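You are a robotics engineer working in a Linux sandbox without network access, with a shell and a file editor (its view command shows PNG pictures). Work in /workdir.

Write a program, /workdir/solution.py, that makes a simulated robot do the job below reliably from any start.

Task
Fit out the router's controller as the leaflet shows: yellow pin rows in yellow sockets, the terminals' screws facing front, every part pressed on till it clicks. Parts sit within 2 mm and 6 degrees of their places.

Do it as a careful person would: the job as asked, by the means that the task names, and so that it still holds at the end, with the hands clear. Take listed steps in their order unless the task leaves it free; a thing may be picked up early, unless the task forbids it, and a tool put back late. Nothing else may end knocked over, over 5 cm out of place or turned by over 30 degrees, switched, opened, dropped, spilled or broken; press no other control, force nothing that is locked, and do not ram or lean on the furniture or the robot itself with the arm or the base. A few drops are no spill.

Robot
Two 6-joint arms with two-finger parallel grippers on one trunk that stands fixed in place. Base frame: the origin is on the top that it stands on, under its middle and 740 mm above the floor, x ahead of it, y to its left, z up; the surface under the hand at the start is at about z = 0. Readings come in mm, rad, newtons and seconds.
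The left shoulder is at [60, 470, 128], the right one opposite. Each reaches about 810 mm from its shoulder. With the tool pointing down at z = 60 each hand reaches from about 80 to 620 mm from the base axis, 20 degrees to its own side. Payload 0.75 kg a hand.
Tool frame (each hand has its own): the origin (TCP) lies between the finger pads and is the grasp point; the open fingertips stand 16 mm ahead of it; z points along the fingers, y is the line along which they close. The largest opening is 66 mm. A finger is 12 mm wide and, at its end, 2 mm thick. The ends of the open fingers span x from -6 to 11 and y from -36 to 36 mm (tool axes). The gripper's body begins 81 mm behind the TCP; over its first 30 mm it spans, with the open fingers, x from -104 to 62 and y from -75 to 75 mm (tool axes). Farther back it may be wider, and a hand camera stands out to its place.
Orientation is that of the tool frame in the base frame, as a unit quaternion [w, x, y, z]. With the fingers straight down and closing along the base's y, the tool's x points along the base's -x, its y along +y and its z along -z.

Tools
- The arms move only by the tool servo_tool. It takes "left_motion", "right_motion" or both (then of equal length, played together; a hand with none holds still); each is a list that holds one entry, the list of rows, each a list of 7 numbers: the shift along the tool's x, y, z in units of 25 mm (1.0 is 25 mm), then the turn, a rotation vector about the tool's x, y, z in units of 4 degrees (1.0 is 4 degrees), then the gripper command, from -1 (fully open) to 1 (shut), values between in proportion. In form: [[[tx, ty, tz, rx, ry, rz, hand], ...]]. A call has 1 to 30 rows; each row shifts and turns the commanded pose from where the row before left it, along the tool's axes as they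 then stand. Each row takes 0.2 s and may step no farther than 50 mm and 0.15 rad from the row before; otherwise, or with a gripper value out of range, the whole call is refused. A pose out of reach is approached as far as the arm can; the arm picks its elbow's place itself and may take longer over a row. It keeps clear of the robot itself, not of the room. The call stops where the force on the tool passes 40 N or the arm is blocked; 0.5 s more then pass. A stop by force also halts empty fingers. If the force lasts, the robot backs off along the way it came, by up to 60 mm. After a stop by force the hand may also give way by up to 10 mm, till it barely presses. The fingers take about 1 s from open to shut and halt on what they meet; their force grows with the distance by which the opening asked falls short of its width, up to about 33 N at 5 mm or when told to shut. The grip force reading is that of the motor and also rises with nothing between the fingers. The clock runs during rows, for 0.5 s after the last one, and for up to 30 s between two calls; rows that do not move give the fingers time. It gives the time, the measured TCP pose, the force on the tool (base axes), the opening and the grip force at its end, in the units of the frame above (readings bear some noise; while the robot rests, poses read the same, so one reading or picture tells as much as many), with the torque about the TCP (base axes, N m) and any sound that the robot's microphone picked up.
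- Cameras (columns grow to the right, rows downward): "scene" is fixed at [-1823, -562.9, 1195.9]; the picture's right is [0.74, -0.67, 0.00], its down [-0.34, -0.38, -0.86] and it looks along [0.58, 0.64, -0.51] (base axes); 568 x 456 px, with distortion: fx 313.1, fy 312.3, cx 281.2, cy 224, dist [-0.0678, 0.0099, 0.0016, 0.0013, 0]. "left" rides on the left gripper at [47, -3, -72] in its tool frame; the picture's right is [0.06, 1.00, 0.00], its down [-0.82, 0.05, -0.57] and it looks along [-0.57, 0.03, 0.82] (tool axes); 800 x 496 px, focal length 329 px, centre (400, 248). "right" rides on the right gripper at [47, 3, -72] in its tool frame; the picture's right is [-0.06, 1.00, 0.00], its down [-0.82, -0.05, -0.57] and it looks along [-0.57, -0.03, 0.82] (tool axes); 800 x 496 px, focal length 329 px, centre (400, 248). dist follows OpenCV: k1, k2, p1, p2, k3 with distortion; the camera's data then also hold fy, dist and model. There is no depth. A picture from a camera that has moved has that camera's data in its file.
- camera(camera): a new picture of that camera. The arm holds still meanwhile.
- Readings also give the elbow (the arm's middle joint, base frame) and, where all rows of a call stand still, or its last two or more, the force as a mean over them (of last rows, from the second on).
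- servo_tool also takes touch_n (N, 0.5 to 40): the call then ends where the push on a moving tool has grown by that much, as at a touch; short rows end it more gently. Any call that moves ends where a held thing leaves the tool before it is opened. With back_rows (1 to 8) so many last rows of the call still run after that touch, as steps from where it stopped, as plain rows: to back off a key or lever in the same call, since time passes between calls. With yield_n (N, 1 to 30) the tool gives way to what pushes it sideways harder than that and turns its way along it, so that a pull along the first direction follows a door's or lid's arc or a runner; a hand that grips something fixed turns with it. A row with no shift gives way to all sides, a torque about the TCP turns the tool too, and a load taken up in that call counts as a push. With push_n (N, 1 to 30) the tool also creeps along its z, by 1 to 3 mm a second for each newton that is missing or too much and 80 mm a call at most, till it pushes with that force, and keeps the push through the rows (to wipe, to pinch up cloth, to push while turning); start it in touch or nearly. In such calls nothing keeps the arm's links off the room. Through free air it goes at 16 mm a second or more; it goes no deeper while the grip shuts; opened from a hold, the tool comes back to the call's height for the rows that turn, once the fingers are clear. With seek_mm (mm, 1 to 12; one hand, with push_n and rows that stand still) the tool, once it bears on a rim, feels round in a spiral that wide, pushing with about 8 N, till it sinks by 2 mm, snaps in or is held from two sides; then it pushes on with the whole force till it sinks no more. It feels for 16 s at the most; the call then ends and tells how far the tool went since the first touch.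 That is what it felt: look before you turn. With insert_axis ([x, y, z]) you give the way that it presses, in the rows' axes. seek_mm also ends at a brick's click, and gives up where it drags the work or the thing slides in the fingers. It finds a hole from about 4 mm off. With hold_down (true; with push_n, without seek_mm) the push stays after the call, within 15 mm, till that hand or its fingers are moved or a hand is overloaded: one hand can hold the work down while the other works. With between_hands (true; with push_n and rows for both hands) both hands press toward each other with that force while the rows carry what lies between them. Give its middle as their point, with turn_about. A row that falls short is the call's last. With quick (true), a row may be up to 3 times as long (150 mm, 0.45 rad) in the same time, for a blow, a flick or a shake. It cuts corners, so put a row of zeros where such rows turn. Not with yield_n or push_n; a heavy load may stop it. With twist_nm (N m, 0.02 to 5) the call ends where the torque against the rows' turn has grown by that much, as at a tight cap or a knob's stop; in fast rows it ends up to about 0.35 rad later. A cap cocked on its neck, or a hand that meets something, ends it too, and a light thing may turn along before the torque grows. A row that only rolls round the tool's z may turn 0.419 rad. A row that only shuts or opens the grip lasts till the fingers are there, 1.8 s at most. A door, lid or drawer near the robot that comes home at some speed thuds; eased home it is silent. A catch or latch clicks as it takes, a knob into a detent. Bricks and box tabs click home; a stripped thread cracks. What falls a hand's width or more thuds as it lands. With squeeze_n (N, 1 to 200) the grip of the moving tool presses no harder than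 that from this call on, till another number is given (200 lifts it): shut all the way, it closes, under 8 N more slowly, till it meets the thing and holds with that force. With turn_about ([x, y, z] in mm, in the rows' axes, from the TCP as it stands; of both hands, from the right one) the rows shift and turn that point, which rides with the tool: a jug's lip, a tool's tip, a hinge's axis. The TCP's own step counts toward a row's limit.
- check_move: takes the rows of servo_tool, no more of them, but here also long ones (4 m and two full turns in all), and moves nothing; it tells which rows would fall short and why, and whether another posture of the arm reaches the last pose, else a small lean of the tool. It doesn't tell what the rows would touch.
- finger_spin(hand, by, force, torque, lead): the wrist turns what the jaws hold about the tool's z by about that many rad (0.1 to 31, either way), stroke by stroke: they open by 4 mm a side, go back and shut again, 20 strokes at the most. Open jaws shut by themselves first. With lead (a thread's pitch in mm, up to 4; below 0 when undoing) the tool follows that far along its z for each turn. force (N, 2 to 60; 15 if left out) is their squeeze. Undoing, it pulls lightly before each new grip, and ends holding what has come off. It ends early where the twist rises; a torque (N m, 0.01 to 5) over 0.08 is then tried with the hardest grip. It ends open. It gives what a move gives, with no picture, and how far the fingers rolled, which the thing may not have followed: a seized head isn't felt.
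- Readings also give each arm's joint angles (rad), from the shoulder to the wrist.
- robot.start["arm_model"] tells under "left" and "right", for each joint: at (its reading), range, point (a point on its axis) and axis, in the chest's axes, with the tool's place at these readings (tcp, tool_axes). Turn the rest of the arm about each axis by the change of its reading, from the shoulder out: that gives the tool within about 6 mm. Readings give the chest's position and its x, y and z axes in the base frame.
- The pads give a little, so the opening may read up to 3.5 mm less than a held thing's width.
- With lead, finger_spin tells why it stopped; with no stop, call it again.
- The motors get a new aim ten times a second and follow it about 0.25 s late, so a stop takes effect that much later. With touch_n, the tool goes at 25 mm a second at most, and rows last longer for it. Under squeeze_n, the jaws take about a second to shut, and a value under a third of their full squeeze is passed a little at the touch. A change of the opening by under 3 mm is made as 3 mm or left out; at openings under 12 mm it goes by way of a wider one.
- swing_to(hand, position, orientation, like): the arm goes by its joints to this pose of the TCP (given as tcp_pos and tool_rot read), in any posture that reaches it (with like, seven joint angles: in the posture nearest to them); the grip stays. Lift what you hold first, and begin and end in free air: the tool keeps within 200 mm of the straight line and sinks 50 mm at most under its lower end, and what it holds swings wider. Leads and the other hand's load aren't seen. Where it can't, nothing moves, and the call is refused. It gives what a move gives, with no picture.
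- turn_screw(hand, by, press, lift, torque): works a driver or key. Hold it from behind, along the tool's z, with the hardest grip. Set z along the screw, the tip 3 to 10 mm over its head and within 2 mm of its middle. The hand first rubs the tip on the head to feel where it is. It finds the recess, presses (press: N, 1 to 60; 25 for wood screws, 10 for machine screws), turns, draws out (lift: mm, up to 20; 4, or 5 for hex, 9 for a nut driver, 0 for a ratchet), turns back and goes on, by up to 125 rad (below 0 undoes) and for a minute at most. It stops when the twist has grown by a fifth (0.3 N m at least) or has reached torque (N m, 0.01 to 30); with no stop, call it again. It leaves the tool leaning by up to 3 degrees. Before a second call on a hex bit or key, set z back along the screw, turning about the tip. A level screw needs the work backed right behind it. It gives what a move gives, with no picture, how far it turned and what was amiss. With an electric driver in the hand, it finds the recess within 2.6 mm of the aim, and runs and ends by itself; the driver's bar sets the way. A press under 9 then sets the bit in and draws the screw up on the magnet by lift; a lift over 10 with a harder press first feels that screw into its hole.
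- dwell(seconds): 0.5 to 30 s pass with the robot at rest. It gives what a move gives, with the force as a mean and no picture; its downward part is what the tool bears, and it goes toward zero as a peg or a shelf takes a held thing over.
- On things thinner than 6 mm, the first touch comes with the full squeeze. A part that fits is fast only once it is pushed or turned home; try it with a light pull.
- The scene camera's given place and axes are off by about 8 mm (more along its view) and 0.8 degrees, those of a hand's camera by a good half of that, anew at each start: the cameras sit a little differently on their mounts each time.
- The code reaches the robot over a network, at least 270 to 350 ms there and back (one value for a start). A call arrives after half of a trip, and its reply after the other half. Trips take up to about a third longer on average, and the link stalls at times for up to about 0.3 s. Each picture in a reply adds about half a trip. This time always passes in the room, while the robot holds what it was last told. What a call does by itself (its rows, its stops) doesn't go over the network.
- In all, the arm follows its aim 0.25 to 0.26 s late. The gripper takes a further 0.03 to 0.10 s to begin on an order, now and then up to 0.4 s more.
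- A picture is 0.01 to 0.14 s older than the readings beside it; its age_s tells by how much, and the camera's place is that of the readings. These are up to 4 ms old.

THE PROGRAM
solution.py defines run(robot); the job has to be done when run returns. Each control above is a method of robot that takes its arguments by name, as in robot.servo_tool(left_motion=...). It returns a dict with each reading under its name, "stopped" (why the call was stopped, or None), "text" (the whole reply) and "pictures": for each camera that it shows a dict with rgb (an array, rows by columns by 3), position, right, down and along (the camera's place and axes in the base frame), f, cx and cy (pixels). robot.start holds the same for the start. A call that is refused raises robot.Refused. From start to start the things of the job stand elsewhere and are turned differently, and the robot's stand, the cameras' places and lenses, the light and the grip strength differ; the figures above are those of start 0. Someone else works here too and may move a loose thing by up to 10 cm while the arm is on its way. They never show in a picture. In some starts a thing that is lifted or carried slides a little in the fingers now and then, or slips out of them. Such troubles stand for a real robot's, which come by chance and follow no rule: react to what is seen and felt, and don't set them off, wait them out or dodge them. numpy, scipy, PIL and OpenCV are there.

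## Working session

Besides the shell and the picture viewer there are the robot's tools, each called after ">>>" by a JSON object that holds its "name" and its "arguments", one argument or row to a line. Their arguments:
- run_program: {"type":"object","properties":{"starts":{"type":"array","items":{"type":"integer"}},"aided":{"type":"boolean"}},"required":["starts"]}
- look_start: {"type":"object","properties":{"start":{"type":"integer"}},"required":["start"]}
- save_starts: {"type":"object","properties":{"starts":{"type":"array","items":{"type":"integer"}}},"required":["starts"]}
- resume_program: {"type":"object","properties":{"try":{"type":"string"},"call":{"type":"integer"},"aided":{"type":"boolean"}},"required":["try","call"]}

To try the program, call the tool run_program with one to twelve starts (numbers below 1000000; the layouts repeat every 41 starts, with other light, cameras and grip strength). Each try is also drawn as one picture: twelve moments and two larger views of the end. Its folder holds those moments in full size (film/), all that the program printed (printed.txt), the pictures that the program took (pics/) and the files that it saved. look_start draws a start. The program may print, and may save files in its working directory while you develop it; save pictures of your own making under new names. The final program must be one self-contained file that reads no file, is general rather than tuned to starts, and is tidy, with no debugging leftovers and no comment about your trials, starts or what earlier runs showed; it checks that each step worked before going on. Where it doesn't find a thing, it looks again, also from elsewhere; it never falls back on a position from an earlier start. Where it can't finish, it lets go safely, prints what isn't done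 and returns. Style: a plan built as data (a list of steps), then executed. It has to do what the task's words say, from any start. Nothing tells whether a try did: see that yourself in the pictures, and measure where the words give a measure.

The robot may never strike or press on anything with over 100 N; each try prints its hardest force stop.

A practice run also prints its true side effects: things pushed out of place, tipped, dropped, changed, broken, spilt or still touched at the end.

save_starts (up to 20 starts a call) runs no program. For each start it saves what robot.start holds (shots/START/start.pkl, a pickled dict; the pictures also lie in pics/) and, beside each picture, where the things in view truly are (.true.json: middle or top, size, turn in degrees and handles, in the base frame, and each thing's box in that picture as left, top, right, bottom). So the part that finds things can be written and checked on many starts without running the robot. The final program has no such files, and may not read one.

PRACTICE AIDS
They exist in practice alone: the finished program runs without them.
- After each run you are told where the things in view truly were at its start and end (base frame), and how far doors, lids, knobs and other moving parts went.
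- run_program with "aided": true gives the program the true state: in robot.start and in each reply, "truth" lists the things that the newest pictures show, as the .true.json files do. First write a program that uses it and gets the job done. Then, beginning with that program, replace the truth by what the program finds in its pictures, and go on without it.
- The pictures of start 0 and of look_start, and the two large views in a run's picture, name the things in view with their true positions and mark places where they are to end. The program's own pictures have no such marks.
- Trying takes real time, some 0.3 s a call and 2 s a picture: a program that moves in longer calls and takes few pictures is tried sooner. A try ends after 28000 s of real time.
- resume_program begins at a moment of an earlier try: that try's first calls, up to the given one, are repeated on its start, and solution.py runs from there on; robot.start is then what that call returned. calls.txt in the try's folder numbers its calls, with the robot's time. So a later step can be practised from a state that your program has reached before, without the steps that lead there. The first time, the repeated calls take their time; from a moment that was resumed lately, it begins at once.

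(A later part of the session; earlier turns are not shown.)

```bash
cd /workdir/dev/src; cat j_planner.py k_cell.py
```

```text
# ---------------------------------------------------------------- grasps

FINGERTIP = np.array([4., 0., 16.])


class Grasp:
    """A way to hold a part: the tool's pose in the part's frame, the width held, and how unsteady the hold is."""

    def __init__(self, T, width, cost=0.):
        self.T, self.width, self.cost = T, round(width, 1), cost

    def hand(self, *spares):
        return apply(self.T, np.concatenate([hand_corners(self.width + spares[0])]
                                            + [finger_corners(self.width + spare) for spare in spares[1:]]))


@functools.lru_cache(None)
def grasps(kind):
    """All ways in which the fingertips can lie on one of a part's pads."""
    found, hull, grid = [], Solids(kind.hull), np.linspace(-.95, .95, 20)
    angles = range(-30, 31, 15) if kind.stands else range(-180, 180, 15)
    for axis, pad in kind.pads:
        middle, half, along = pad.mean(0), np.ptp(pad, axis=0) / 2, EYE[1 - axis]
        face = middle + half * (grid[:, None, None] * along + grid[:, None] * UP).reshape(-1, 3)
        for angle, across in itertools.product(np.radians(angles), (EYE[axis], -EYE[axis])):
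            ahead = along * np.sin(angle) - UP * np.cos(angle)
            R = np.array([np.cross(across, ahead), across, ahead]).T
            wide, width, deep = half @ np.abs(R) * [1, 2, 1]
            for depth, aside in itertools.product((3.3, 4.6, 6.5, 9, 12), (0,) if kind.stands else (0, -3.5, 3.5, -7, 7)):
                if depth > 2 * deep + 3 or abs(aside) > max(wide - 2, 0):
                    continue
                T = pose(R, middle + R @ ([aside, 0, depth - deep] - FINGERTIP))
                x, _, z = (FINGERTIP - apply(inv(T), face)).T
                touched = (z > 1.5) & (np.abs(x) < 4.7 + .28 * z)
                area = touched.mean() * 4 * half[2] * (half @ along)
                if area > 9 and Solids(apply(T, finger_corners(width + 3, front=17))).clearance(hull, 1) > 0:
                    found.append(Grasp(T, width, 28 / area + .05 * abs(face[touched].mean(0) @ along)))
    spins = kind.twins[:len(kind.twins) // 2] if kind.shape.round[0] else kind.twins[:1]
    return [Grasp(spin @ grasp.T, grasp.width, grasp.cost) for spin in spins for grasp in found]


# ---------------------------------------------------------------- planning

EASY_LOW = np.array([-2.9, -1.7, .58, -2.9, .22, -2.92])
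EASY_HIGH = np.array([2.9, 1.16, 2.85, 2.9, 2.1, 2.92])
OTHER = {'left': 'right', 'right': 'left'}
HOVER, STAND_OFF = 38., 60.
MEETING_TURNS = [rz(a) @ ry(tilt) @ rz(roll - a) @ DOWN for tilt in (0, 22, 45, 68, 90)
                 for a in range(0, 360 if tilt else 1, 30) for roll in range(0, 360, 20)]
MEETING_PLACES = [(x, y, 175) for x in (210, 280) for y in (-90, 0, 90)]


def strain(q):
    """How near the joints are to their ends; infinite beyond them."""
    room = -np.ones(1) if q is None else np.minimum(q - EASY_LOW, EASY_HIGH - q)
    return np.inf if room.min() < 0 else float((np.maximum(1 - room / .3, 0) ** 2).sum())


def shortfall(value, wanted):
    return max(1 - value / wanted, 0) ** 2


def home(side):
    return pose(DOWN, (280, np.sign(SHOULDER[side][1]) * 390, 270))


class Option:
    """One arm's grasp of a part at some place, the opening to come and go with, and what speaks against it."""

    def __init__(self, cost, side, grasp, opening, seat=None, twin=None):
        self.cost, self.side, self.grasp, self.opening, self.seat, self.twin = cost, side, grasp, opening, seat, twin


class Planner:
    """Works out grasps, hand-overs, views and routes that keep clear of everything known."""

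    def __init__(self, scene, arms):
        self.scene, self.arms, self.calibration = scene, arms, scene.calibration

    def room(self, *without, arm=None):
        bodies = [SURROUNDINGS, STAND, self.scene.obstacles(*without, *(arm.part for arm in self.arms.values()))]
        if arm:
            other = self.arms[OTHER[arm.side]]
            bodies.append(other.bodies(other.q))
        return Solids(np.concatenate(bodies))

    def reach(self, side, *poses):
        return max(strain(self.calibration.joints(side, T)) for T in poses)

    def option(self, side, place, grasp, room, slack=0.):
        """How well a hand can be on a part that rests at this place, if it can."""
        T = place @ grasp.T
        if T[2, 2] > -.76 or strain(inverse(side, T @ shift(z=-10))) > 9 and norm(T[:3, 3] - SHOULDER[side]) > 720:
            return None
        cost = grasp.cost + 4 * (1 + T[2, 2]) + self.reach(side, T, T @ shift(z=-HOVER), shift(z=HOVER) @ T)
        if cost == np.inf:
            return None
        body = Solids(apply(T, hand_corners(grasp.width + 8)[2:])).clearance(room, 15)
        tips = Solids(apply(T, finger_corners(grasp.width + 4.5))).clearance(room, 2)
        if body < 2 - slack or tips < .2 - slack:
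            return None
        openings = []
        for spare, penalty in ((14, 0), (8.5, .35), (4.5, 1.2)):
            opening = min(grasp.width + spare, WIDEST)
            beside = Solids(apply(T, finger_corners(opening, front=13.5))).clearance(room, 3)
            openings.append((penalty + 2.5 * shortfall(beside, 2.7), opening))
            if beside > 2.5:
                break
        penalty, opening = min(openings)
        return Option(cost + penalty + shortfall(body, 15) + .4 * shortfall(tips, 2), side, grasp, opening)

    def picks(self, side, part, place):
        room = self.room(part)
        options = (self.option(side, place, grasp, room) for grasp in grasps(part.kind))
        return sorted(filter(None, options), key=lambda option: option.cost)

    def seating(self, side, grasp, seats, room, slack=0.):
        """The best of the seats for a part held in this way, if any can be reached."""
        options = []
        for seat in seats:
            for twin in seat.kind.twins:
                option = self.option(side, self.scene.fixture('board') @ seat.T @ twin, grasp, room, slack)
                if option:
                    option.seat, option.twin = seat, twin
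                    options.append(option)
        return min(options, key=lambda option: option.cost, default=None)

    def seatings(self, side, part, seats):
        room = self.room(part)
        options = (self.seating(side, grasp, seats, room) for grasp in grasps(part.kind) if grasp.T[2, 2] < -.76)
        return sorted(filter(None, options), key=lambda option: option.cost)

    @staticmethod
    def crossing(giver, taker):
        """The cost of two hands holding one part at once, and the opening that the second comes with."""
        if giver.T[:3, 2] @ taker.T[:3, 2] > .4:
            return np.inf, None
        first, choices = Solids(giver.hand(2, 9)), []
        for spare, penalty in ((14, 0), (9, .35)):
            hand = taker.hand(spare, 2)
            fingers = Solids(hand).clearance(first, 4)
            if fingers > .8:
                body = Solids(hand[4:-2]).clearance(first, 20)
                choices.append((penalty + 2.5 * shortfall(fingers, 4) + shortfall(body, 20), taker.width + spare))
            if not .8 < fingers < 3:
                break
        return min(choices, default=(np.inf, None))

    def best_pair(self, firsts, seconds, tries=2500):
        """The cheapest pair of a giver's and a taker's option, with the taker's opening for the hand-over."""
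        best = (np.inf, None, None, None)
        pairs = [(a.cost + b.cost, a, b) for a in firsts for b in seconds if a.grasp.T[:3, 2] @ b.grasp.T[:3, 2] < .4]
        for cost, a, b in sorted(pairs, key=lambda pair: pair[0])[:tries]:
            if cost > best[0] - .15:
                break
            extra, opening = self.crossing(a.grasp, b.grasp)
            if cost + extra < best[0]:
                best = cost + extra, a, b, opening
        return best

    def from_table(self, part, place, seats):
        """The best way to pick a part up, counting what has to follow: its cost and the option."""
        ways, room = [], self.room(part)
        picks = {side: self.picks(side, part, place) for side in self.arms}
        for side, options in picks.items():
            for pick in options:
                if ways and pick.cost + pick.grasp.cost > min(way[0] for way in ways):
                    break
                seating = self.seating(side, pick.grasp, seats, room) if pick.grasp.T[2, 2] < -.76 else None
                ways.append((pick.cost + (seating.cost if seating else 20 + pick.cost), pick))
        for side, options in picks.items():
            if options and not part.kind.stands and min(way[0] for way in ways) > 6:
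                cost, pick, _, _ = self.best_pair(options, self.seatings(OTHER[side], part, seats))
                ways.append((cost + 3, pick))
        return min(ways, key=lambda way: way[0], default=(np.inf, None))

    def meeting(self, giver, taker, grasp):
        """Where to hold a part so that the other hand can take it with this grasp: the giver's readings."""
        between, choices = inv(grasp.T) @ inv(giver.hold), []
        for R, place in itertools.product(MEETING_TURNS, MEETING_PLACES):
            T = pose(R, place)
            given = T @ between
            if given[2, 2] < .3 and given[1, 2] * SHOULDER[giver.side][1] < 150:
                qs = inverse(taker.side, T), inverse(giver.side, given)
                cost = sum(map(strain, qs))
                if cost < np.inf:
                    choices.append((cost + .5 * R[2, 2] + sum(.1 * q[3] ** 2 + .03 * q[5] ** 2 + .5 * shortfall(q[4], .9)
                                                              for q in qs), T, given))
        room = self.room()
        for _, T, given in sorted(choices, key=lambda choice: choice[0])[:60]:
            if (self.reach(taker.side, T, T @ shift(z=-STAND_OFF)) < 1.5
                    and self.reach(giver.side, given, given @ shift(z=-STAND_OFF)) < 1.5):
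                qs = self.calibration.joints(giver.side, given), self.calibration.joints(taker.side, T)
                a, b = giver.bodies(qs[0]), taker.bodies(qs[1])
                if (min(Solids(a).clearance(room), Solids(b).clearance(room)) > 24
                        and min(Solids(a[:1]).clearance(Solids(b)), Solids(b[:1]).clearance(Solids(a))) > 24):
                    return qs[0]
        raise Trouble('the hands cannot meet')

    def view(self, part, distance, earlier):
        """An arm and its readings for a clear, slanting look at a part, unlike the earlier directions."""
        choices, room = [], self.room(part)
        points = apply(part.T, part.kind.shape.middle + .5 * np.ptp(part.kind.shape.points, axis=0) * CORNERS * .7)
        for arm, yaw, tilt in itertools.product(self.arms.values(), range(-180, 180, 20), (-10, 5, 20, 35)):
            R, mount = rz(yaw) @ ry(-tilt) @ DOWN, self.scene.mounts[arm.side]
            line = R @ ry(-28) @ UP
            T = pose(R, part.centre - distance * line - R @ mount[:3, 3])
            q = self.calibration.joints(arm.side, T)
            if arm.part is None and strain(q) < np.inf:
                cost = strain(q) + abs(tilt - 7) / 25 + .15 * np.abs(q - arm.q).sum() + norm(T[:2, 3] - SHOULDER[arm.side][:2]) / 400
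                cost += sum(2 * shortfall(norm(line - other), .7) for other in earlier)
                cost += 1.5 * (1 - abs(line @ part.T[:3, 0])) * ('terminal' in part.kind.name)
                choices.append((cost + 4 * room.hide((T @ mount)[:3, 3], points).mean(), arm, q, line))
        for _, arm, q, line in sorted(choices, key=lambda choice: choice[0]):
            if Solids(arm.bodies(q, WIDEST)).clearance(room) > 16:
                return arm, q, line
        raise Trouble(f'there is no view of the {part.kind.name}')

    def route(self, arm, goal):
        """Joint readings to go through, one after the other, so as to keep clear of everything."""
        room = self.room(arm=arm)
        ends = [(self.calibration.tool(arm.side, q), Solids(arm.bodies(q)).clearance(room)) for q in (arm.q, goal)]

        def around(T):
            moves = [shift(z=45) @ T, T @ shift(z=-60), shift(z=110) @ T,
                     shift(*(70 * unit(home(arm.side)[:3, 3] - T[:3, 3]) + 50 * UP)) @ T]
            return [q for q in (self.calibration.joints(arm.side, T) for T in moves) if strain(q) < np.inf]

        @functools.lru_cache(None)
        def clear(i, j):
            for q in np.linspace(nodes[i], nodes[j], 3 + int(np.abs(nodes[i] - nodes[j]) @ [30, 30, 22, 12, 12, 7]))[1:]:
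                at = self.calibration.tool(arm.side, q)
                need = min([20] + [had - 2.5 + .25 * max(gap(T, at)[0] - 4, 0) for T, had in ends])
                if Solids(arm.bodies(q)).clearance(room, 21) < need:
                    return False
            return True

        leaving, coming = around(ends[0][0]), around(ends[1][0])
        hubs = [np.r_[inverse(arm.side, shift(x, -np.sign(SHOULDER[arm.side][1]) * y) @ home(arm.side))[:5], roll]
                for x, y in ((0, 0), (-50, 170)) for roll in ((arm.q[5] + goal[5]) / 2, arm.q[5], goal[5])]
        nodes, first = [arm.q, goal, *leaving, *hubs, *coming], np.cumsum([2, len(leaving), len(hubs), len(coming)])
        stages = [[()] + [(i,) for i in range(a, b)] for a, b in zip(first, first[1:])]
        paths = [(0, *a, *b, *c, 1) for a, b, c in itertools.product(*stages)]
        for path in sorted(paths, key=lambda path: sum(.4 + np.abs(nodes[i] - nodes[j]).max() for i, j in zip(path, path[1:]))):
            if all(clear(i, j) for i, j in zip(path, path[1:])):
                return [nodes[i] for i in path[1:]]
        raise Trouble(f'the {arm.side} arm has no clear way')


# ---------------------------------------------------------------- doing the job

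SURVEY = [(430, 280, 280, 0, 0), (300, 250, 280, 0, 0), (170, 250, 280, 0, -8), (220, 300, 260, -150, 0), (260, 170, 250, -80, 0)]
ASSEMBLY = Shape(board_pieces() + [(*p[:2], p[2] + 16, p[3], p[4] + 41.2, *p[5:]) for p in cover_pieces()], 2.5)


def along(T, covariance):
    """A covariance given in a frame's own axes, in the outer ones."""
    B = np.kron(np.eye(2), T[:3, :3])
    return B @ covariance @ B.T


class Cell:
    """The robot at its table."""

    def __init__(self, robot):
        self.scene = Scene()
        self.arms = {side: Arm(robot, side, self.scene.calibration) for side in SHOULDER}
        self.planner = Planner(self.scene, self.arms)

    def other(self, arm):
        return self.arms[OTHER[arm.side]]

    def look(self, arm, masking=True):
        shot, other = arm.shoot(), self.other(arm)
        shot.develop(self.scene.greys[arm.side])
        self.scene.place(shot, other.bodies(other.q) if masking else NOTHING)
        return shot

    def park(self, arm):
        if gap(arm.tool, home(arm.side))[0] > 25:
            self.travel(arm, home(arm.side), False)

    def travel(self, arm, goal, make_way=True):
        """Take an arm through free air to a tool pose or to joint readings."""
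        q = goal if goal.ndim == 1 else self.scene.calibration.joints(arm.side, goal)
        if q is None:
            raise Trouble(f'the {arm.side} arm does not reach')
        if make_way:
            self.park(self.other(arm))
        if not arm.sure:
            arm.settle()
        for via in self.planner.route(arm, q):
            arm.sweep(via)

    def survey(self):
        """Look the table over with both hands, calibrate the arms and find the parts."""
        scene, shots = self.scene, []
        for arm in sorted(self.arms.values(), key=lambda arm: -abs(arm.tool[1, 3])):
            arm.width = WIDEST
            self.travel(arm, shift(z=15) @ home(arm.side), False)
        for side, arm in self.arms.items():
            sign, own = np.sign(SHOULDER[side][1]), []
            for x, y, z, yaw, tilt in SURVEY:
                self.travel(arm, inverse(side, pose(rz(sign * yaw) @ ry(-tilt) @ DOWN, (x, sign * y, z))))
                own.append(arm.shoot())
                DEBUG('survey', own[-1])
            self.park(arm)
            scene.greys[side] = table_grey([shot.rgb for shot in own])
            for shot in own:
                shot.develop(scene.greys[side])
            scene.mounts[side] = fit_fingers(np.max([shot.image for shot in own], 0), arm.mount, arm.opening)[0]
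            shots += own
        scene.calibrate(shots)
        scene.find_leaflet(shots)
        for shot in shots:
            scene.notice(shot)
        DEBUG('surveyed', None, scene=scene)

    def examine(self, part):
        """Look closely at a part, from other sides if need be, till its pose is certain."""
        scene, kind, lines = self.scene, part.kind, []
        part.trust = part.facing = 0.
        for _ in range(4):
            arm, q, line = self.planner.view(part, 235 if kind.name == 'cover' else 150, lines)
            lines.append(line)
            self.travel(arm, q)
            shot = self.look(arm)
            seen = scene.locate(kind, shot, part.centre, part.T, 4)
            DEBUG('examine', shot, kind=kind, seen=seen, before=part.T)
            if seen.trust > max(part.trust - .1, .4):
                if gap(seen.T @ pose(rz(180)), part.T)[1] < 20 and 'terminal' in kind.name:
                    seen.T = seen.T @ pose(rz(180))
                part.facing *= gap(seen.T, part.T)[1] < 20
                part.update(seen)
                if 'terminal' in kind.name:
                    part.face(shot)
                    DEBUG('facing', None, facing=part.facing)
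            if part.trust > .62 and (part.facing > 1 or 'terminal' not in kind.name):
                break
            if part.trust == 0 and seen.trust < .2 and len(lines) > 1:
                break
        if part.trust == 0:
            scene.parts.remove(part)
        for neighbour in scene.loose():
            if neighbour is not part and norm(neighbour.centre - part.centre) < 75 and neighbour.distance > 200:
                seen = scene.locate(neighbour.kind, shot, neighbour.centre, neighbour.T)
                if seen.trust > .45:
                    neighbour.update(seen)
        scene.notice(shot, .42)
        if part not in scene.parts:
            raise Trouble(f'the {kind.name} is not where it was')

    def close_in(self, arm, part, grasp, backs, span, others=lambda: NOTHING):
        """Steer the open hand onto a part, looking at it at each distance on the way, and grip it."""
        for back in backs:
            shot = self.look(arm, masking=False)
            seen = self.scene.follow(part, shot, spread(span / 4, span / 3), span, others())
            DEBUG('close_in', shot, kind=part.kind, seen=seen, before=part.T)
            if seen.trust < .3 or gap(seen.T, part.T)[1] > 15:
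                raise Trouble(f'the {part.kind.name} is not as expected')
            part.T, span = seen.T, 5
            arm.slide(part.T @ grasp.T @ shift(z=-back))
        goal = part.T @ grasp.T
        for _ in range(3):
            miss = (inv(goal) @ arm.tool)[:3, 3]
            DEBUG('miss', None, miss=miss)
            if (np.abs(miss) < [1.3, 1.5, 1.]).all():
                break
            arm.slide(goal)
        arm.grip(0)
        DEBUG('gripped', None, opening=arm.opening, width=grasp.width)
        if not max(grasp.width - 4.5, .6) < arm.opening < grasp.width + 2.5:
            raise Trouble(f'the grip on the {part.kind.name} is not right')
        arm.part, arm.hold, arm.held = part, inv(grasp.T), arm.opening

    def inspect(self, arm, shot=None):
        """Measure how the part sits in the fingers."""
        part, shot = arm.part, shot or self.look(arm)
        part.T = shot.tool @ arm.hold
        seen = self.scene.follow(part, shot, along(shot.tool, spread([2, .5, 2], [1.5, 5, 1.5])), 5)
        DEBUG('inspect', shot, kind=part.kind, seen=seen, before=part.T)
        if seen.trust < .25:
            raise Trouble(f'the {part.kind.name} is not in the hand as expected')
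        part.T, arm.hold = seen.T, inv(shot.tool) @ seen.T

    def pick(self, part, option):
        arm = self.arms[option.side]
        arm.width = option.opening
        self.travel(arm, part.T @ option.grasp.T @ shift(z=-HOVER))
        self.close_in(arm, part, option.grasp, (15, 0), 10)
        arm.slide(shift(z=HOVER) @ arm.tool)
        self.inspect(arm)

    def hand_over(self, giver, grasp, opening):
        taker, part = self.other(giver), giver.part
        self.travel(giver, self.planner.meeting(giver, taker, grasp))
        self.inspect(giver)
        taker.width = opening
        self.travel(taker, part.T @ grasp.T @ shift(z=-STAND_OFF), False)
        fingers = apply(inv(giver.hold), finger_outline(giver.opening + 2))
        self.close_in(taker, part, grasp, (32, 15, 0), 24, lambda: apply(part.T, fingers))
        giver.part = None
        giver.grip(giver.opening + 10)
        giver.slide(giver.tool @ shift(z=-STAND_OFF))
        self.park(giver)
        self.inspect(taker)

    def sight_board(self, arm, board):
        """The board's pose as this hand's camera sees it now, with the held part measured in the same picture."""
        shot = self.look(arm)
        if arm.part:
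            hold = arm.hold
            self.inspect(arm, shot)
            arm.hold, arm.part.T = hold, shot.tool @ hold
        covered = any(part.seat and part.kind.name == 'cover' for part in self.scene.parts)
        others = [part.hull for part in self.scene.parts if not (part.seat and part.kind.name == 'cover')]
        T, covariance, edges = shot.fit(ASSEMBLY if covered else BOARD, board, spread(3, 1), (10, 7, 5, 3, 2, 2), np.concatenate(others))
        DEBUG('board', shot, T=T, before=board, edges=edges, covariance=covariance, covered=covered)
        if edges < .4:
            raise Trouble('the board is not where it was')
        return T

    def seat(self, arm, option):
        seat, board = option.seat, self.scene.fixture('board')

        def goal(height):
            return board @ shift(z=height) @ seat.T @ option.twin @ inv(arm.hold)

        self.travel(arm, goal(seat.entry + 22))
        board = self.sight_board(arm, board)
        PUSH(self, arm, option, goal, board)
```

```bash
cd /workdir/dev; cat rec.py e4.py e5.py ov.py dv.py
```

```text
# ---- dev recorder
import pickle, time
LOG=[];COUNTER=[0]
class Rec:
    def __init__(s,robot): s.r=robot; s.start=robot.start; s.Refused=robot.Refused; LOG.append(dict(kind='start',o={k:v for k,v in robot.start.items() if k!='pictures'}))
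    def __getattr__(s,n):
        f=getattr(s.r,n)
        def g(**k):
            if CELL: SNAPS[COUNTER[0]]=snapshot(CELL[0])
            t=time.time(); o=f(**k); COUNTER[0]+=1
            LOG.append(dict(kind=n,args=k,o={a:b for a,b in o.items() if a!='pictures'},real=time.time()-t,call=COUNTER[0],cpu=time.process_time())); return o
        return g
def note(**k): LOG.append(dict(kind='note',**k))
def save(): pickle.dump(LOG,open('log.pkl','wb'));pickle.dump(SNAPS,open('snaps.pkl','wb'))
CELL=[];SNAPS={}
SEATS=[seat for _,seats in PLAN for seat in seats]
def snapshot(c):
    sc=c.scene
    return pickle.dumps(dict(terms=sc.calibration.terms,marks=sc.calibration.marks,scene={k:v for k,v in vars(sc).items() if k not in('calibration','parts')},
        parts=[{**vars(p),'kind':p.kind.name,'seat':SEATS.index(p.seat) if p.seat else None} for p in sc.parts],
        arms={s:{**{k:v for k,v in vars(a).items() if k not in('robot','calibration')},'part':sc.parts.index(a.part) if a.part in sc.parts else None} for s,a in c.arms.items()}))
def restore(robot,blob):
    d=pickle.loads(blob);c=Cell.__new__(Cell);sc=c.scene=Scene();sc.calibration.terms=d['terms'];sc.calibration.marks=d['marks'];vars(sc).update(d['scene']);c.arms={}
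    for v in d['parts']:
        p=Part.__new__(Part);vars(p).update(v);p.kind=KINDS[v['kind']];p.seat=None if v['seat'] is None else SEATS[v['seat']];sc.parts.append(p)
    for s,v in d['arms'].items():
        a=c.arms[s]=Arm.__new__(Arm);vars(a).update(v);a.robot=robot;a.calibration=sc.calibration;a.part=None if v['part'] is None else sc.parts[v['part']]
    c.planner=Planner(sc,c.arms);return c
def f6(T): return np.r_[T[:3,3],np.degrees(rotvec(T))].round(1).tolist()
def DEBUG(tag,shot,**k):
    e=dict(kind='debug',tag=tag,call=COUNTER[0]);txt=''
    if shot is not None: e.update(side=shot.side,q=shot.q,opening=shot.opening,tool=shot.tool,camera=shot.camera,bodies=shot.bodies)
    for a,b in k.items():
        if a=='seen': e.update(T=b.T,trust=b.trust,covariance=b.covariance);txt+=f' trust {b.trust:.2f} share {b.share:.2f}'
        elif a=='kind': e['name']=b.name;txt+=' '+b.name
        elif a=='scene':
            e.update(mounts=b.mounts,greys=b.greys,terms={s:x.copy() for s,x in b.calibration.terms.items()},marks={s:x.copy() for s,x in b.calibration.marks.items()},leaflet=b.leaflet,parts=[(p.kind.name,p.T,p.trust) for p in b.parts])
            txt+=f" board {b.calibration.marks['board'].round(2)} "+' '.join(f'{p.kind.name[:3]}{p.centre.round().astype(int).tolist()}{p.trust:.2f}' for p in b.parts).replace(', ',',')
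        else:
            e[a]=b
            if a not in('before','T','covariance'): txt+=f' {a} {np.round(b,2).tolist() if isinstance(b,(float,np.ndarray,np.floating)) else b}'
    if 'before' in e:
        F=shot.tool if tag in('inspect','close_in') else np.eye(4);m=KINDS[e['name']].shape.middle if 'name' in e else np.zeros(3);x=offset(e['T'],e['before'],m)
        txt+=f" moved {np.r_[x[:3]@F[:3,:3],np.degrees(x[3:]@F[:3,:3])].round(1).tolist()}"
    LOG.append(e)
    if tag!='survey': print(COUNTER[0],tag+txt,flush=True)
def brief(o,side): return ' | '.join(f'{k}: {v}' for k,v in o.items() if k not in('text','pictures','truth') and not any(w in k for w in('joint','elbow','chest',OTHER[side]+'_')))
def PUSH(cell,arm,option,goal,board):
    seat=option.seat
    def where(tag):
        b=cell.sight_board(arm,board);print('   ',tag,f6(inv(b@seat.T@option.twin)@arm.part.T))
    arm.slide(goal(seat.entry-1),5,False);where('touch')
    o=arm.send([arm.aim]*10,push_n=25,seek_mm=3,insert_axis=(-arm.tool[2,:3]).tolist());print(brief(o,arm.side));where('pushed')
    arm.sure=False;part=arm.part;arm.part=None
    arm.grip(option.opening);arm.slide(arm.tool@shift(z=-40))
    shot=cell.look(arm);part.T=board@seat.T@option.twin;b=shot.fit(BOARD,board,spread(3,1),(10,7,5,3,2,2),part.hull)[0];seen=cell.scene.follow(part,shot,spread(3,3),8);DEBUG('after',shot,kind=part.kind,seen=seen,before=b@seat.T@option.twin)
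    part.seat=seat;part.T=cell.scene.fixture('board')@seat.T@option.twin
def run(robot):
    robot=Rec(robot);cell=Cell(robot);sc=cell.scene;pl=cell.planner
    try:
        cell.survey()
        for name,seats in [PLAN[4],PLAN[1]]:
            seats=list(seats)
            for part in sorted(sc.loose(seats[0].kind),key=lambda p:-p.trust)[:len(seats)]:
                try:
                    cell.examine(part);cost,o=pl.from_table(part,part.T,seats);print('plan',cost)
                    if cost>20: continue
                    cell.pick(part,o);arm=cell.arms[o.side];g=Grasp(inv(arm.hold),o.grasp.width)
                    st=pl.seating(arm.side,g,seats,pl.room(),1.5)
                    if not st:
                        c,_,st,op=pl.best_pair([Option(0,arm.side,g,0)],pl.seatings(OTHER[arm.side],part,seats));print('pass',c)
                        cell.hand_over(arm,st.grasp,op);arm=cell.other(arm)
                    cell.seat(arm,st);seats.remove(st.seat)
                except Trouble as e:
                    print('TROUBLE',e,[x['o']['text'][:300] for x in LOG if x['kind']=='servo_tool' and (x['o']['stopped'] or any('reach' in k for k in x['o']))][-1:])
                    if any(a.part or a.width==0 for a in cell.arms.values()): return
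    finally: save()
def brief(o,side): return ' | '.join(f'{k}: {v}' for k,v in o.items() if k not in('text','pictures','truth') and not any(w in k for w in('joint','elbow','chest','rot','stopped in',OTHER[side]+'_')))
def PUSH(cell,arm,option,goal,board):
    seat=option.seat;rng=np.random.default_rng(0);cal=cell.scene.calibration;side=arm.side;global DEBUG;D=DEBUG
    import io,contextlib
    def where():
        nonlocal board
        with contextlib.redirect_stdout(io.StringIO()): board=cell.sight_board(arm,board)
        return unstep(inv(board@seat.T)@arm.part.T@inv(option.twin))
    fm=lambda x:str(np.r_[x[:3],np.degrees(x[3:])].round(1).tolist())
    for i in range(22):
        off=shift(*(rng.uniform(-1.3,1.3,2)*(i>1)),seat.entry)
        qc=cal.joints(side,board@off@seat.T@option.twin@inv(arm.hold));reach=norm(arm.tool[:2,3]-SHOULDER[side][:2]);up=np.r_[0,-1/reach,0,0,0,0]
        for k in range(2):
            want=qc+up*6;arm.follow([arm.q+t*(want-arm.q) for t in eased(.5 if i else 2)])
        a=where();q0=arm.q.copy();down=qc[1]-q0[1]+5/reach
        base=arm.aim.copy();aims=[base+[0,BAND[1]+down*t,0,0,0,0] for t in np.linspace(.15,1,7)]
        o=arm.send(aims+aims[-1:]*2);b=where()
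        print('try',i,COUNTER[0],'off',off[:2,3].round(1),'hover',fm(a),'down',fm(b),'dq',((arm.q-q0)*1e3).round().tolist(),o[side+'_force'],o.get('heard'))
        arm.send([base-[0,BAND[1]+2/reach,0,0,0,0]]*3)
    raise Trouble('done')
WHICH={384:'module',345:'driver',323:'relay',273:'fuse',352:'motor terminal',332:'cover'}
def run(robot):
    robot=Rec(robot);cell=Cell(robot);sc=cell.scene;pl=cell.planner;CELL.append(cell);name=WHICH[round(robot.start['left_tcp_pos'][0])]
    try:
        cell.survey()
        seats=[s for s in SEATS if s.kind.name==name]
        for part in sorted(sc.loose(seats[0].kind),key=lambda p:-p.trust)[:len(seats)]:
                try:
                    cell.examine(part);cost,o=pl.from_table(part,part.T,seats);print('plan',cost)
                    if cost>20: continue
                    cell.pick(part,o);arm=cell.arms[o.side];g=Grasp(inv(arm.hold),o.grasp.width)
                    st=pl.seating(arm.side,g,seats,pl.room(),1.5)
                    if not st:
                        c,_,st,op=pl.best_pair([Option(0,arm.side,g,0)],pl.seatings(OTHER[arm.side],part,seats));print('pass',c)
                        cell.hand_over(arm,st.grasp,op);arm=cell.other(arm)
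                    print('tool in seat',f6(st.twin@inv(arm.hold)),arm.side)
                    cell.seat(arm,st);seats.remove(st.seat)
                except Trouble as e:
                    print('TROUBLE',e,[[(k,v) for k,v in x['o'].items() if 'reach' in k or k=='stopped'] for x in LOG if x['kind']=='servo_tool' and (x['o']['stopped'] or any('reach' in k for k in x['o']))][-1:])
                    if any(a.part or a.width==0 for a in cell.arms.values()): return
    finally: save();print('\n'*3+' '*1500)
# ov.py run sel... : overlays of debug entries. sel = call number or tag[:name]
from dv import *
def entries(run):
    L=load(run);d=glob.glob(f'/workdir/runs/{run}*')[0];S=[e for e in L if e['kind']=='debug' and e['tag']=='surveyed']
    F=sorted((f for f in glob.glob(d+'/pics/*.png') if '/000_' not in f),key=lambda f:int(f.split('/')[-1].split('_')[0]));C=[e['call'] for e in L if e['kind']=='camera']
    return L,dict(zip(C,F[-len(C):])),(S[0] if S else None)
def shot_of(d,e,S):
    f=d[e['call']];s=Shot(e['side'],e['q'],e['opening'],cv2.imread(f)[::-1,::-1,::-1]);s.develop(S['greys'][e['side']]);s.tool=e['tool'];s.camera=e['camera'];s.bodies=e['bodies']
    if s.bodies is not None: s.hidden=s.covered(s.bodies,1).astype(np.uint8)
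    return s
if __name__=='__main__':
    L,d,S=entries(sys.argv[1]);mode=sys.argv[2];ims=[];D=[e for e in L if e['kind']=='debug' and 'camera' in e]
    for sel in sys.argv[3:]:
        t,*n=sel.split(':');E=[e for e in D if (str(e['call'])==t or e['tag']==t) and (not n or n[0] in e.get('name','board'))]
        for call in sorted({e['call'] for e in E}):
            es=[e for e in E if e['call']==call];s=shot_of(d,es[0],S);items=[(KINDS[e['name']].shape if 'name' in e else ASSEMBLY if e.get('covered') else BOARD,e['T']) for e in es if 'T' in e];txt=f"{call} {es[0]['tag']} {es[0].get('trust',0):.2f}"
            if mode=='c': ims.append(cv2.resize(draw(s.image,items,s.camera,None,pad=25,blockers=Solids(s.bodies),txt=txt),(260,260),interpolation=cv2.INTER_AREA))
            elif not items: ims.append(cv2.resize(bgr(s.image,.8),None,fx=float(mode),fy=float(mode)))
            else: ims.append(draw(s.image,items,s.camera,float(mode),blockers=Solids(s.bodies),crop=False,txt=txt))
    out('o',ims,min(len(ims),6 if mode=='c' else max(1,int(2/float(mode)))))
import sys,pickle,glob,time
for f in sorted(glob.glob('/workdir/dev/src/[a-w]_*.py')): exec(compile(open(f).read(),f,'exec'))
from lv import load,rgb,tile
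np.set_printoptions(precision=2,suppress=True,linewidth=200)
def qR(q): return Rotation.from_quat([q[1],q[2],q[3],q[0]]).as_matrix()
def tcp(o,side): return pose(qR(o[side+'_tool_rot']),o[side+'_tcp_pos'])
def d6(T): return np.r_[T[:3,3],np.degrees(rotvec(T))]
def pic(e): return e['pic'] if 'pic' in e else list(e['o']['pictures'].values())[0]
def bgr(im,g=1): return (255*np.clip(im[:,:,::-1]/255,0,1)**g).astype(np.uint8)
NOB=Solids([])
def draw(im,items,camera,sc=4,pad=10,blockers=NOB,g=.8,txt='',crop=True):
    E=[visible_edges(sh,T,camera,blockers,clear=.4)[1] for sh,T in items];uv=np.concatenate(E)
    if crop:
        sh,T=items[0];p=project(apply(inv(camera)@T,sh.points));c=(p.min(0)+p.max(0))/2;r=np.ptp(p,axis=0).max()/2+pad if crop is True else crop
        if sc is None: sc=130/r
        x0,y0=c-r;n=int(2*r*sc);o=cv2.warpAffine(bgr(im,g),np.array([[sc,0,-x0*sc],[0,sc,-y0*sc]]),(n,n),flags=cv2.INTER_CUBIC)
    else: x0=y0=0;o=cv2.warpAffine(bgr(im,g),np.array([[sc,0,0.],[0,sc,0]]),(int(800*sc),int(496*sc)),flags=cv2.INTER_LINEAR)
    for u,v in (uv-[x0,y0])*sc: cv2.circle(o,(int(round(u)),int(round(v))),0 if sc<2.5 else 1,(255,255,0),-1)
    cv2.putText(o,txt,(3,14),0,.45,(0,255,255),1);return o
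def out(name,ims,cols): cv2.imwrite(f'/tmp/v/{name}.png',tile(ims,cols))
def session(run):
    "shots of a log, with mounts from the fingers"
    L=load(run);S=[];mounts={}
    for side in ('left','right'):
        P=[(i,e) for i,e in enumerate(L) if e['kind']=='camera' and e['side']==side]
        I=[rgb(e)[::-1,::-1] for i,e in P[:5]];g=table_grey(I);M=inv(tcp(P[0][1]['last'],side))@camera_pose(pic(P[0][1]))
        M=NOMINAL[side]
        im=cv2.GaussianBlur((np.max(I,0)*128./g).astype(np.float32),(0,0),.6);m,C,q=fit_fingers(im,M,P[0][1]['last'][side+'_opening']);mounts[side]=(m,C)
        for i,e in P:
            s=Shot(side,inverse(side,camera_pose(pic(e))@inv(M)),e['last'][side+'_opening'],rgb(e)[::-1,::-1]);s.develop(g);s.place(forward(side,s.q),m);s.i=i;s.e=e;s.grey=g;S.append(s)
    return S,mounts
NOMINAL={'right':pose(square_up(np.array([[.0598,.8166,-.5741],[-.9982,.0489,-.0345],[0,.5751,.8181]])),(47.3,2.8,-71.9)),'left':pose(square_up(np.array([[-.0579,.8157,-.5756],[-.9983,-.0476,.0331],[0,.5765,.8171]])),(47.3,-3.0,-71.4))}
def DEBUG(*a): pass
def raw_shots(run,tags=None):
    L=load(run);S=[];sc=Scene()
    for side in ('left','right'):
        P=[(i,e) for i,e in enumerate(L) if e['kind']=='camera' and e['side']==side]
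        I=[rgb(e)[::-1,::-1] for i,e in P[:5]];g=table_grey(I);M=NOMINAL[side]
        im=cv2.GaussianBlur((np.max(I,0)*128./g).astype(np.float32),(0,0),.6);m,C,q=fit_fingers(im,M,P[0][1]['last'][side+'_opening']);sc.mounts[side]=m
        for i,e in P:
            if tags and e['tag'] not in tags: continue
            s=Shot(side,inverse(side,camera_pose(pic(e))@inv(M)),e['last'][side+'_opening'],rgb(e)[::-1,::-1]);s.develop(g);s.i=i;s.e=e;S.append(s)
    truth={}
    for e in L:
        if e['kind']=='camera' and e['tag']=='survey':
            for t in e['o']['truth']:
                if abs(t['centre'][1])<490: truth[tuple(t['centre'])]=t
    return sc,S,list(truth.values())
```

```bash
cd /workdir; for s in 3 0; do echo == $s; grep -E "^(try|tool in|TROUBLE)" runs/013_start$s/printed.txt | cut -c1-190; done
```

```text
== 3
tool in seat [0.0, -3.7, 20.9, -127.1, -126.5, 0.9] left
try 0 45 off [ 0. -0.] hover [1.3, -1.2, 13.9, -0.7, -0.7, 0.1] down [-0.2, 0.1, 5.5, 0.2, -0.1, 0.0] dq [-2.0, 17.0, -2.0, -1.0, 1.0, -1.0] [-4.5, 9.4, 4.7] None
try 1 51 off [-0. -0.] hover [0.3, -1.2, 11.1, -0.3, -0.4, -0.2] down [-0.2, -0.1, 6.8, 0.1, -0.3, -0.3] dq [-1.0, 6.0, 3.0, 2.0, -1.0, -0.0] [-2.0, 4.9, 3.5] None
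try 2 57 off [0.8 1.1] hover [2.1, -0.6, 13.8, -0.6, -0.7, -0.2] down [-0.1, 0.1, 5.6, 0.2, -0.0, -0.2] dq [-1.0, 17.0, -1.0, -5.0, 1.0, 1.0] [-5.8, 10.4, 4.5] None
try 3 63 off [0.3 0.6] hover [0.4, -1.1, 13.6, -0.6, -0.5, -0.1] down [-0.1, -0.3, 5.8, 0.1, -0.1, -0.2] dq [-1.0, 16.0, -1.0, 1.0, -2.0, -0.0] [-3.9, 9.8, 2.7] None
try 4 69 off [0.1 1.1] hover [0.8, -0.8, 12.2, -0.5, -0.7, 0.0] down [-0.1, 0.4, 5.7, 0.0, -0.3, -0.0] dq [-0.0, 13.0, -1.0, -2.0, 0.0, 1.0] [-4.0, 8.3, 4.0] None
try 5 75 off [ 0.8 -1.3] hover [3.0, -4.6, 13.0, -0.7, -0.8, 0.2] down [1.1, -2.7, 6.6, -0.1, -0.3, -0.0] dq [-2.0, 8.0, 7.0, -1.0, -2.0, 2.0] [0.2, -1.0, 3.7] None
try 6 81 off [ 0.9 -1.2] hover [1.1, -1.6, 11.9, -0.4, -0.4, -0.1] down [1.1, -1.7, 6.5, -0.1, -0.3, -0.1] dq [-0.0, 12.0, -4.0, 1.0, -3.0, -1.0] [-3.4, 8.1, 5.1] None
try 7 87 off [ 0.6 -0.8] hover [0.7, -1.9, 12.6, -0.6, -0.4, -0.1] down [0.1, -1.4, 6.5, -0.1, -0.2, -0.2] dq [-1.0, 12.0, 1.0, 0.0, -4.0, 0.0] [-2.1, 3.7, 7.1] None
try 8 93 off [0.9 0.1] hover [0.2, 1.0, 10.9, -0.4, -0.4, 0.0] down [-0.1, 1.2, 5.2, 0.4, -0.0, -0.0] dq [-0.0, 16.0, -8.0, 0.0, 7.0, -0.0] [-3.6, 8.1, 8.1] None
try 9 99 off [-0.5 -0.2] hover [-0.0, -1.8, 12.8, -0.7, -0.6, -0.2] down [-0.1, 0.3, 5.7, 0.1, -0.2, -0.3] dq [1.0, 13.0, 2.0, 1.0, 0.0, 1.0] [-3.5, 6.8, 5.3] None
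try 10 105 off [-1.2 -1. ] hover [-0.8, -2.0, 13.5, -0.7, -0.7, -0.0] down [-1.2, -1.2, 6.2, -0.1, -0.2, -0.0] dq [-0.0, 14.0, 1.0, -1.0, -2.0, -0.0] [0.9, -1.5, 10.1] None
try 11 111 off [0.4 0.4] hover [0.8, -0.7, 13.5, -0.7, -0.7, -0.1] down [-0.1, 1.1, 5.6, 0.1, -0.3, -0.1] dq [-0.0, 14.0, 2.0, -0.0, -2.0, -0.0] [-1.3, 2.5, 5.9] None
try 12 117 off [ 0.3 -0.3] hover [0.9, -1.5, 14.0, -0.7, -0.7, -0.2] down [-0.1, -0.5, 5.5, -0.1, -0.3, -0.2] dq [-0.0, 15.0, 3.0, -2.0, -5.0, 0.0] [0.3, 0.2, 8.3] None
try 13 123 off [1.3 1.3] hover [1.7, -0.0, 12.1, -0.6, -0.6, -0.2] down [-0.1, 1.0, 5.8, -0.1, -0.1, -0.3] dq [-1.0, 11.0, 3.0, -4.0, -3.0, 2.0] [-3.3, 2.3, 4.4] None
try 14 129 off [0.5 0.4] hover [1.5, -1.1, 13.6, -0.8, -0.7, -0.2] down [-0.1, 0.6, 5.6, -0.0, -0.2, -0.3] dq [-1.0, 13.0, 4.0, -1.0, -1.0, -1.0] [0.3, 0.9, 6.5] None
try 15 135 off [ 0.5 -0.3] hover [1.0, -1.7, 13.9, -0.7, -0.6, -0.0] down [-0.0, -0.3, 5.7, 0.0, -0.1, -0.1] dq [-0.0, 15.0, 2.0, -1.0, -2.0, 0.0] [-2.3, 3.3, 4.6] None
try 16 141 off [-0.9  0.6] hover [-0.8, 0.6, 13.0, -0.4, -0.6, -0.1] down [-0.0, 1.7, 5.6, 0.2, -0.2, -0.1] dq [2.0, 14.0, 1.0, 1.0, -3.0, 1.0] [-3.2, 8.7, 6.2] None
try 17 147 off [ 0.1 -0.5] hover [0.4, -1.1, 15.2, -0.7, -0.6, -0.1] down [-0.1, 0.5, 5.3, 0.2, -0.2, -0.2] dq [-0.0, 18.0, 2.0, 1.0, -3.0, 0.0] [-2.7, 5.6, 7.0] None
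try 18 153 off [-0.  1.] hover [-0.4, -0.0, 14.4, -0.7, -0.5, -0.1] down [-0.0, 2.0, 5.9, 0.1, -0.2, -0.1] dq [0.0, 14.0, 5.0, 3.0, -5.0, -1.0] [0.2, 0.6, 8.9] None
try 19 159 off [ 1.1 -0.4] hover [1.3, -0.6, 14.6, -0.5, -0.6, -0.3] down [1.6, 0.2, 6.4, -0.0, -0.3, -0.2] dq [2.0, 15.0, 2.0, -2.0, -5.0, 3.0] [1.9, -4.2, 12.2] None
try 20 165 off [ 0.2 -0.5] hover [1.0, -1.8, 14.9, -0.9, -0.6, -0.3] down [-0.0, 0.5, 5.4, 0.1, -0.1, -0.3] dq [0.0, 18.0, 1.0, -1.0, 1.0, 0.0] [-1.3, 2.9, 7.0] None
try 21 171 off [ 0.2 -0.4] hover [0.5, -1.4, 15.2, -0.7, -0.5, -0.3] down [-0.0, 0.5, 5.2, 0.1, -0.1, -0.3] dq [-0.0, 18.0, 3.0, 2.0, -5.0, -1.0] [-4.6, 10.3, 6.1] None
TROUBLE done []
== 0
tool in seat [5.2, 0.1, 29.8, 0.6, -178.3, 0.6] right
try 0 63 off [ 0. -0.] hover [1.1, 0.1, 12.3, 0.6, -0.3, 0.1] down [0.9, 0.5, 8.1, 0.3, -0.2, 0.1] dq [1.0, 10.0, -3.0, -1.0, 0.0, 0.0] [-3.3, -7.6, 6.0] None
try 1 69 off [-0. -0.] hover [1.1, 1.5, 13.9, 0.7, -0.3, 0.0] down [0.7, 0.4, 8.0, 0.2, -0.0, 0.1] dq [-1.0, 11.0, 1.0, 1.0, -1.0, -3.0] [-0.8, -1.8, 7.2] None
try 2 75 off [0.8 1.1] hover [1.8, 2.4, 13.7, 0.7, -0.1, -0.1] down [1.5, 1.4, 8.6, 0.2, 0.0, -0.0] dq [0.0, 9.0, 2.0, -2.0, -2.0, 0.0] [-2.4, -5.8, 8.8] None
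try 3 81 off [0.3 0.6] hover [1.9, 1.0, 12.8, 0.6, -0.1, -0.0] down [1.6, 0.6, 8.7, 0.2, -0.1, 0.0] dq [1.0, 8.0, -1.0, -1.0, -1.0, 1.0] [-3.3, -6.0, 7.7] None
try 4 87 off [0.1 1.1] hover [2.0, 1.7, 12.7, 0.8, -0.2, -0.1] down [1.7, 0.5, 8.6, 0.1, 0.1, -0.0] dq [1.0, 11.0, -7.0, -2.0, 9.0, 0.0] [-5.7, -12.0, 7.8] None
try 5 93 off [ 0.8 -1.3] hover [1.5, -2.0, 10.8, 0.4, -0.2, -0.2] down [1.3, -2.9, 6.4, -0.0, -0.0, -0.1] dq [-0.0, 8.0, 1.0, -1.0, -1.0, -2.0] [-2.2, -2.3, 8.1] None
try 6 99 off [ 0.9 -1.2] hover [2.7, -1.4, 13.2, 0.6, -0.3, -0.2] down [2.2, -3.0, 6.4, 0.0, 0.1, -0.1] dq [-1.0, 12.0, 3.0, 1.0, -2.0, -3.0] [-2.6, -6.0, 8.5] None
try 7 105 off [ 0.6 -0.8] hover [2.3, -0.9, 14.9, 0.8, -0.3, -0.2] down [1.9, -1.9, 9.0, 0.3, -0.2, -0.1] dq [1.0, 12.0, 1.0, -1.0, -1.0, 1.0] [-2.9, -7.0, 12.4] None
try 8 111 off [0.9 0.1] hover [2.3, -0.3, 13.8, 0.7, -0.2, -0.2] down [2.0, -1.0, 8.9, 0.2, -0.0, -0.3] dq [0.0, 10.0, -1.0, -1.0, 1.0, 0.0] [-4.3, -8.8, 11.1] None
try 9 117 off [-0.5 -0.2] hover [-0.2, -0.5, 11.4, 0.5, -0.2, 0.0] down [-0.6, 0.2, 8.0, 0.5, -0.0, 0.0] dq [0.0, 7.0, -0.0, 2.0, -5.0, -1.0] [-4.1, -7.7, 5.8] None
try 10 123 off [-1.2 -1. ] hover [-0.3, -0.2, 13.1, 0.7, -0.2, 0.1] down [-0.9, 0.3, 8.0, 0.6, -0.2, 0.1] dq [2.0, 8.0, 3.0, 0.0, -9.0, 2.0] [-2.7, -4.4, 6.5] None
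try 11 129 off [0.4 0.4] hover [1.2, 1.5, 13.7, 0.8, -0.2, -0.1] down [1.4, 0.3, 8.5, 0.3, -0.1, -0.1] dq [-0.0, 9.0, 3.0, -1.0, -3.0, 0.0] [-5.6, -8.5, 6.7] None
try 12 135 off [ 0.3 -0.3] hover [1.1, 0.3, 12.4, 0.6, -0.3, -0.0] down [0.5, 0.4, 7.9, 0.5, -0.1, -0.0] dq [-0.0, 6.0, 3.0, 2.0, -5.0, -1.0] [-3.9, -7.4, 6.0] None
try 13 141 off [1.3 1.3] hover [2.6, 0.7, 13.7, 0.7, -0.3, -0.1] down [2.2, -0.1, 9.0, 0.2, -0.1, -0.1] dq [0.0, 10.0, -1.0, -1.0, 1.0, 0.0] [-3.8, -7.7, 11.2] None
try 14 147 off [0.5 0.4] hover [0.7, 0.8, 12.1, 0.7, -0.2, 0.4] down [0.6, 0.4, 7.7, 0.3, 0.0, 0.1] dq [-1.0, 10.0, -2.0, 1.0, 1.0, 5.0] [-5.1, -11.1, 6.6] None
try 15 153 off [ 0.5 -0.3] hover [2.4, -0.4, 12.6, 0.5, -0.3, -0.1] down [1.7, -0.7, 8.8, 0.4, -0.1, -0.0] dq [-1.0, 6.0, 3.0, 3.0, -4.0, -3.0] [-3.0, -6.4, 9.9] None
try 16 159 off [-0.9  0.6] hover [-0.0, -0.3, 12.5, 0.7, -0.3, 0.1] down [-0.9, 0.4, 7.8, 0.4, -0.0, -0.1] dq [1.0, 13.0, -7.0, 2.0, 2.0, 4.0] [-3.8, -7.8, 8.7] None
try 17 165 off [ 0.1 -0.5] hover [0.4, -0.3, 12.4, 0.7, -0.3, 0.2] down [-0.7, 0.3, 8.0, 0.6, -0.1, 0.2] dq [1.0, 8.0, 0.0, 4.0, -5.0, 1.0] [-1.0, 0.7, 8.0] None
try 18 171 off [-0.  1.] hover [0.2, 0.7, 12.8, 0.8, -0.3, -0.0] down [-0.1, 0.4, 7.5, 0.3, -0.0, 0.0] dq [1.0, 13.0, -4.0, -1.0, 2.0, -0.0] [-1.6, -3.1, 10.6] None
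try 19 177 off [ 1.1 -0.4] hover [0.9, -0.9, 10.5, 0.4, -0.3, 0.1] down [-0.1, 0.4, 7.8, 0.6, 0.0, 0.1] dq [0.0, 5.0, -1.0, 5.0, -5.0, -1.0] [-5.1, -8.5, 6.9] None
try 20 183 off [ 0.2 -0.5] hover [0.7, -0.7, 12.9, 0.8, -0.4, 0.0] down [0.2, -2.0, 9.0, 0.3, -0.2, 0.0] dq [0.0, 7.0, 1.0, -0.0, 1.0, 0.0] [-3.6, -6.7, 11.8] None
try 21 189 off [ 0.2 -0.4] hover [0.2, -0.2, 11.4, 0.6, -0.3, -0.0] down [-1.0, 0.4, 8.0, 0.7, 0.0, 0.0] dq [-0.0, 6.0, 3.0, 6.0, -7.0, -2.0] [-4.4, -7.6, 7.7] None
TROUBLE done []
```

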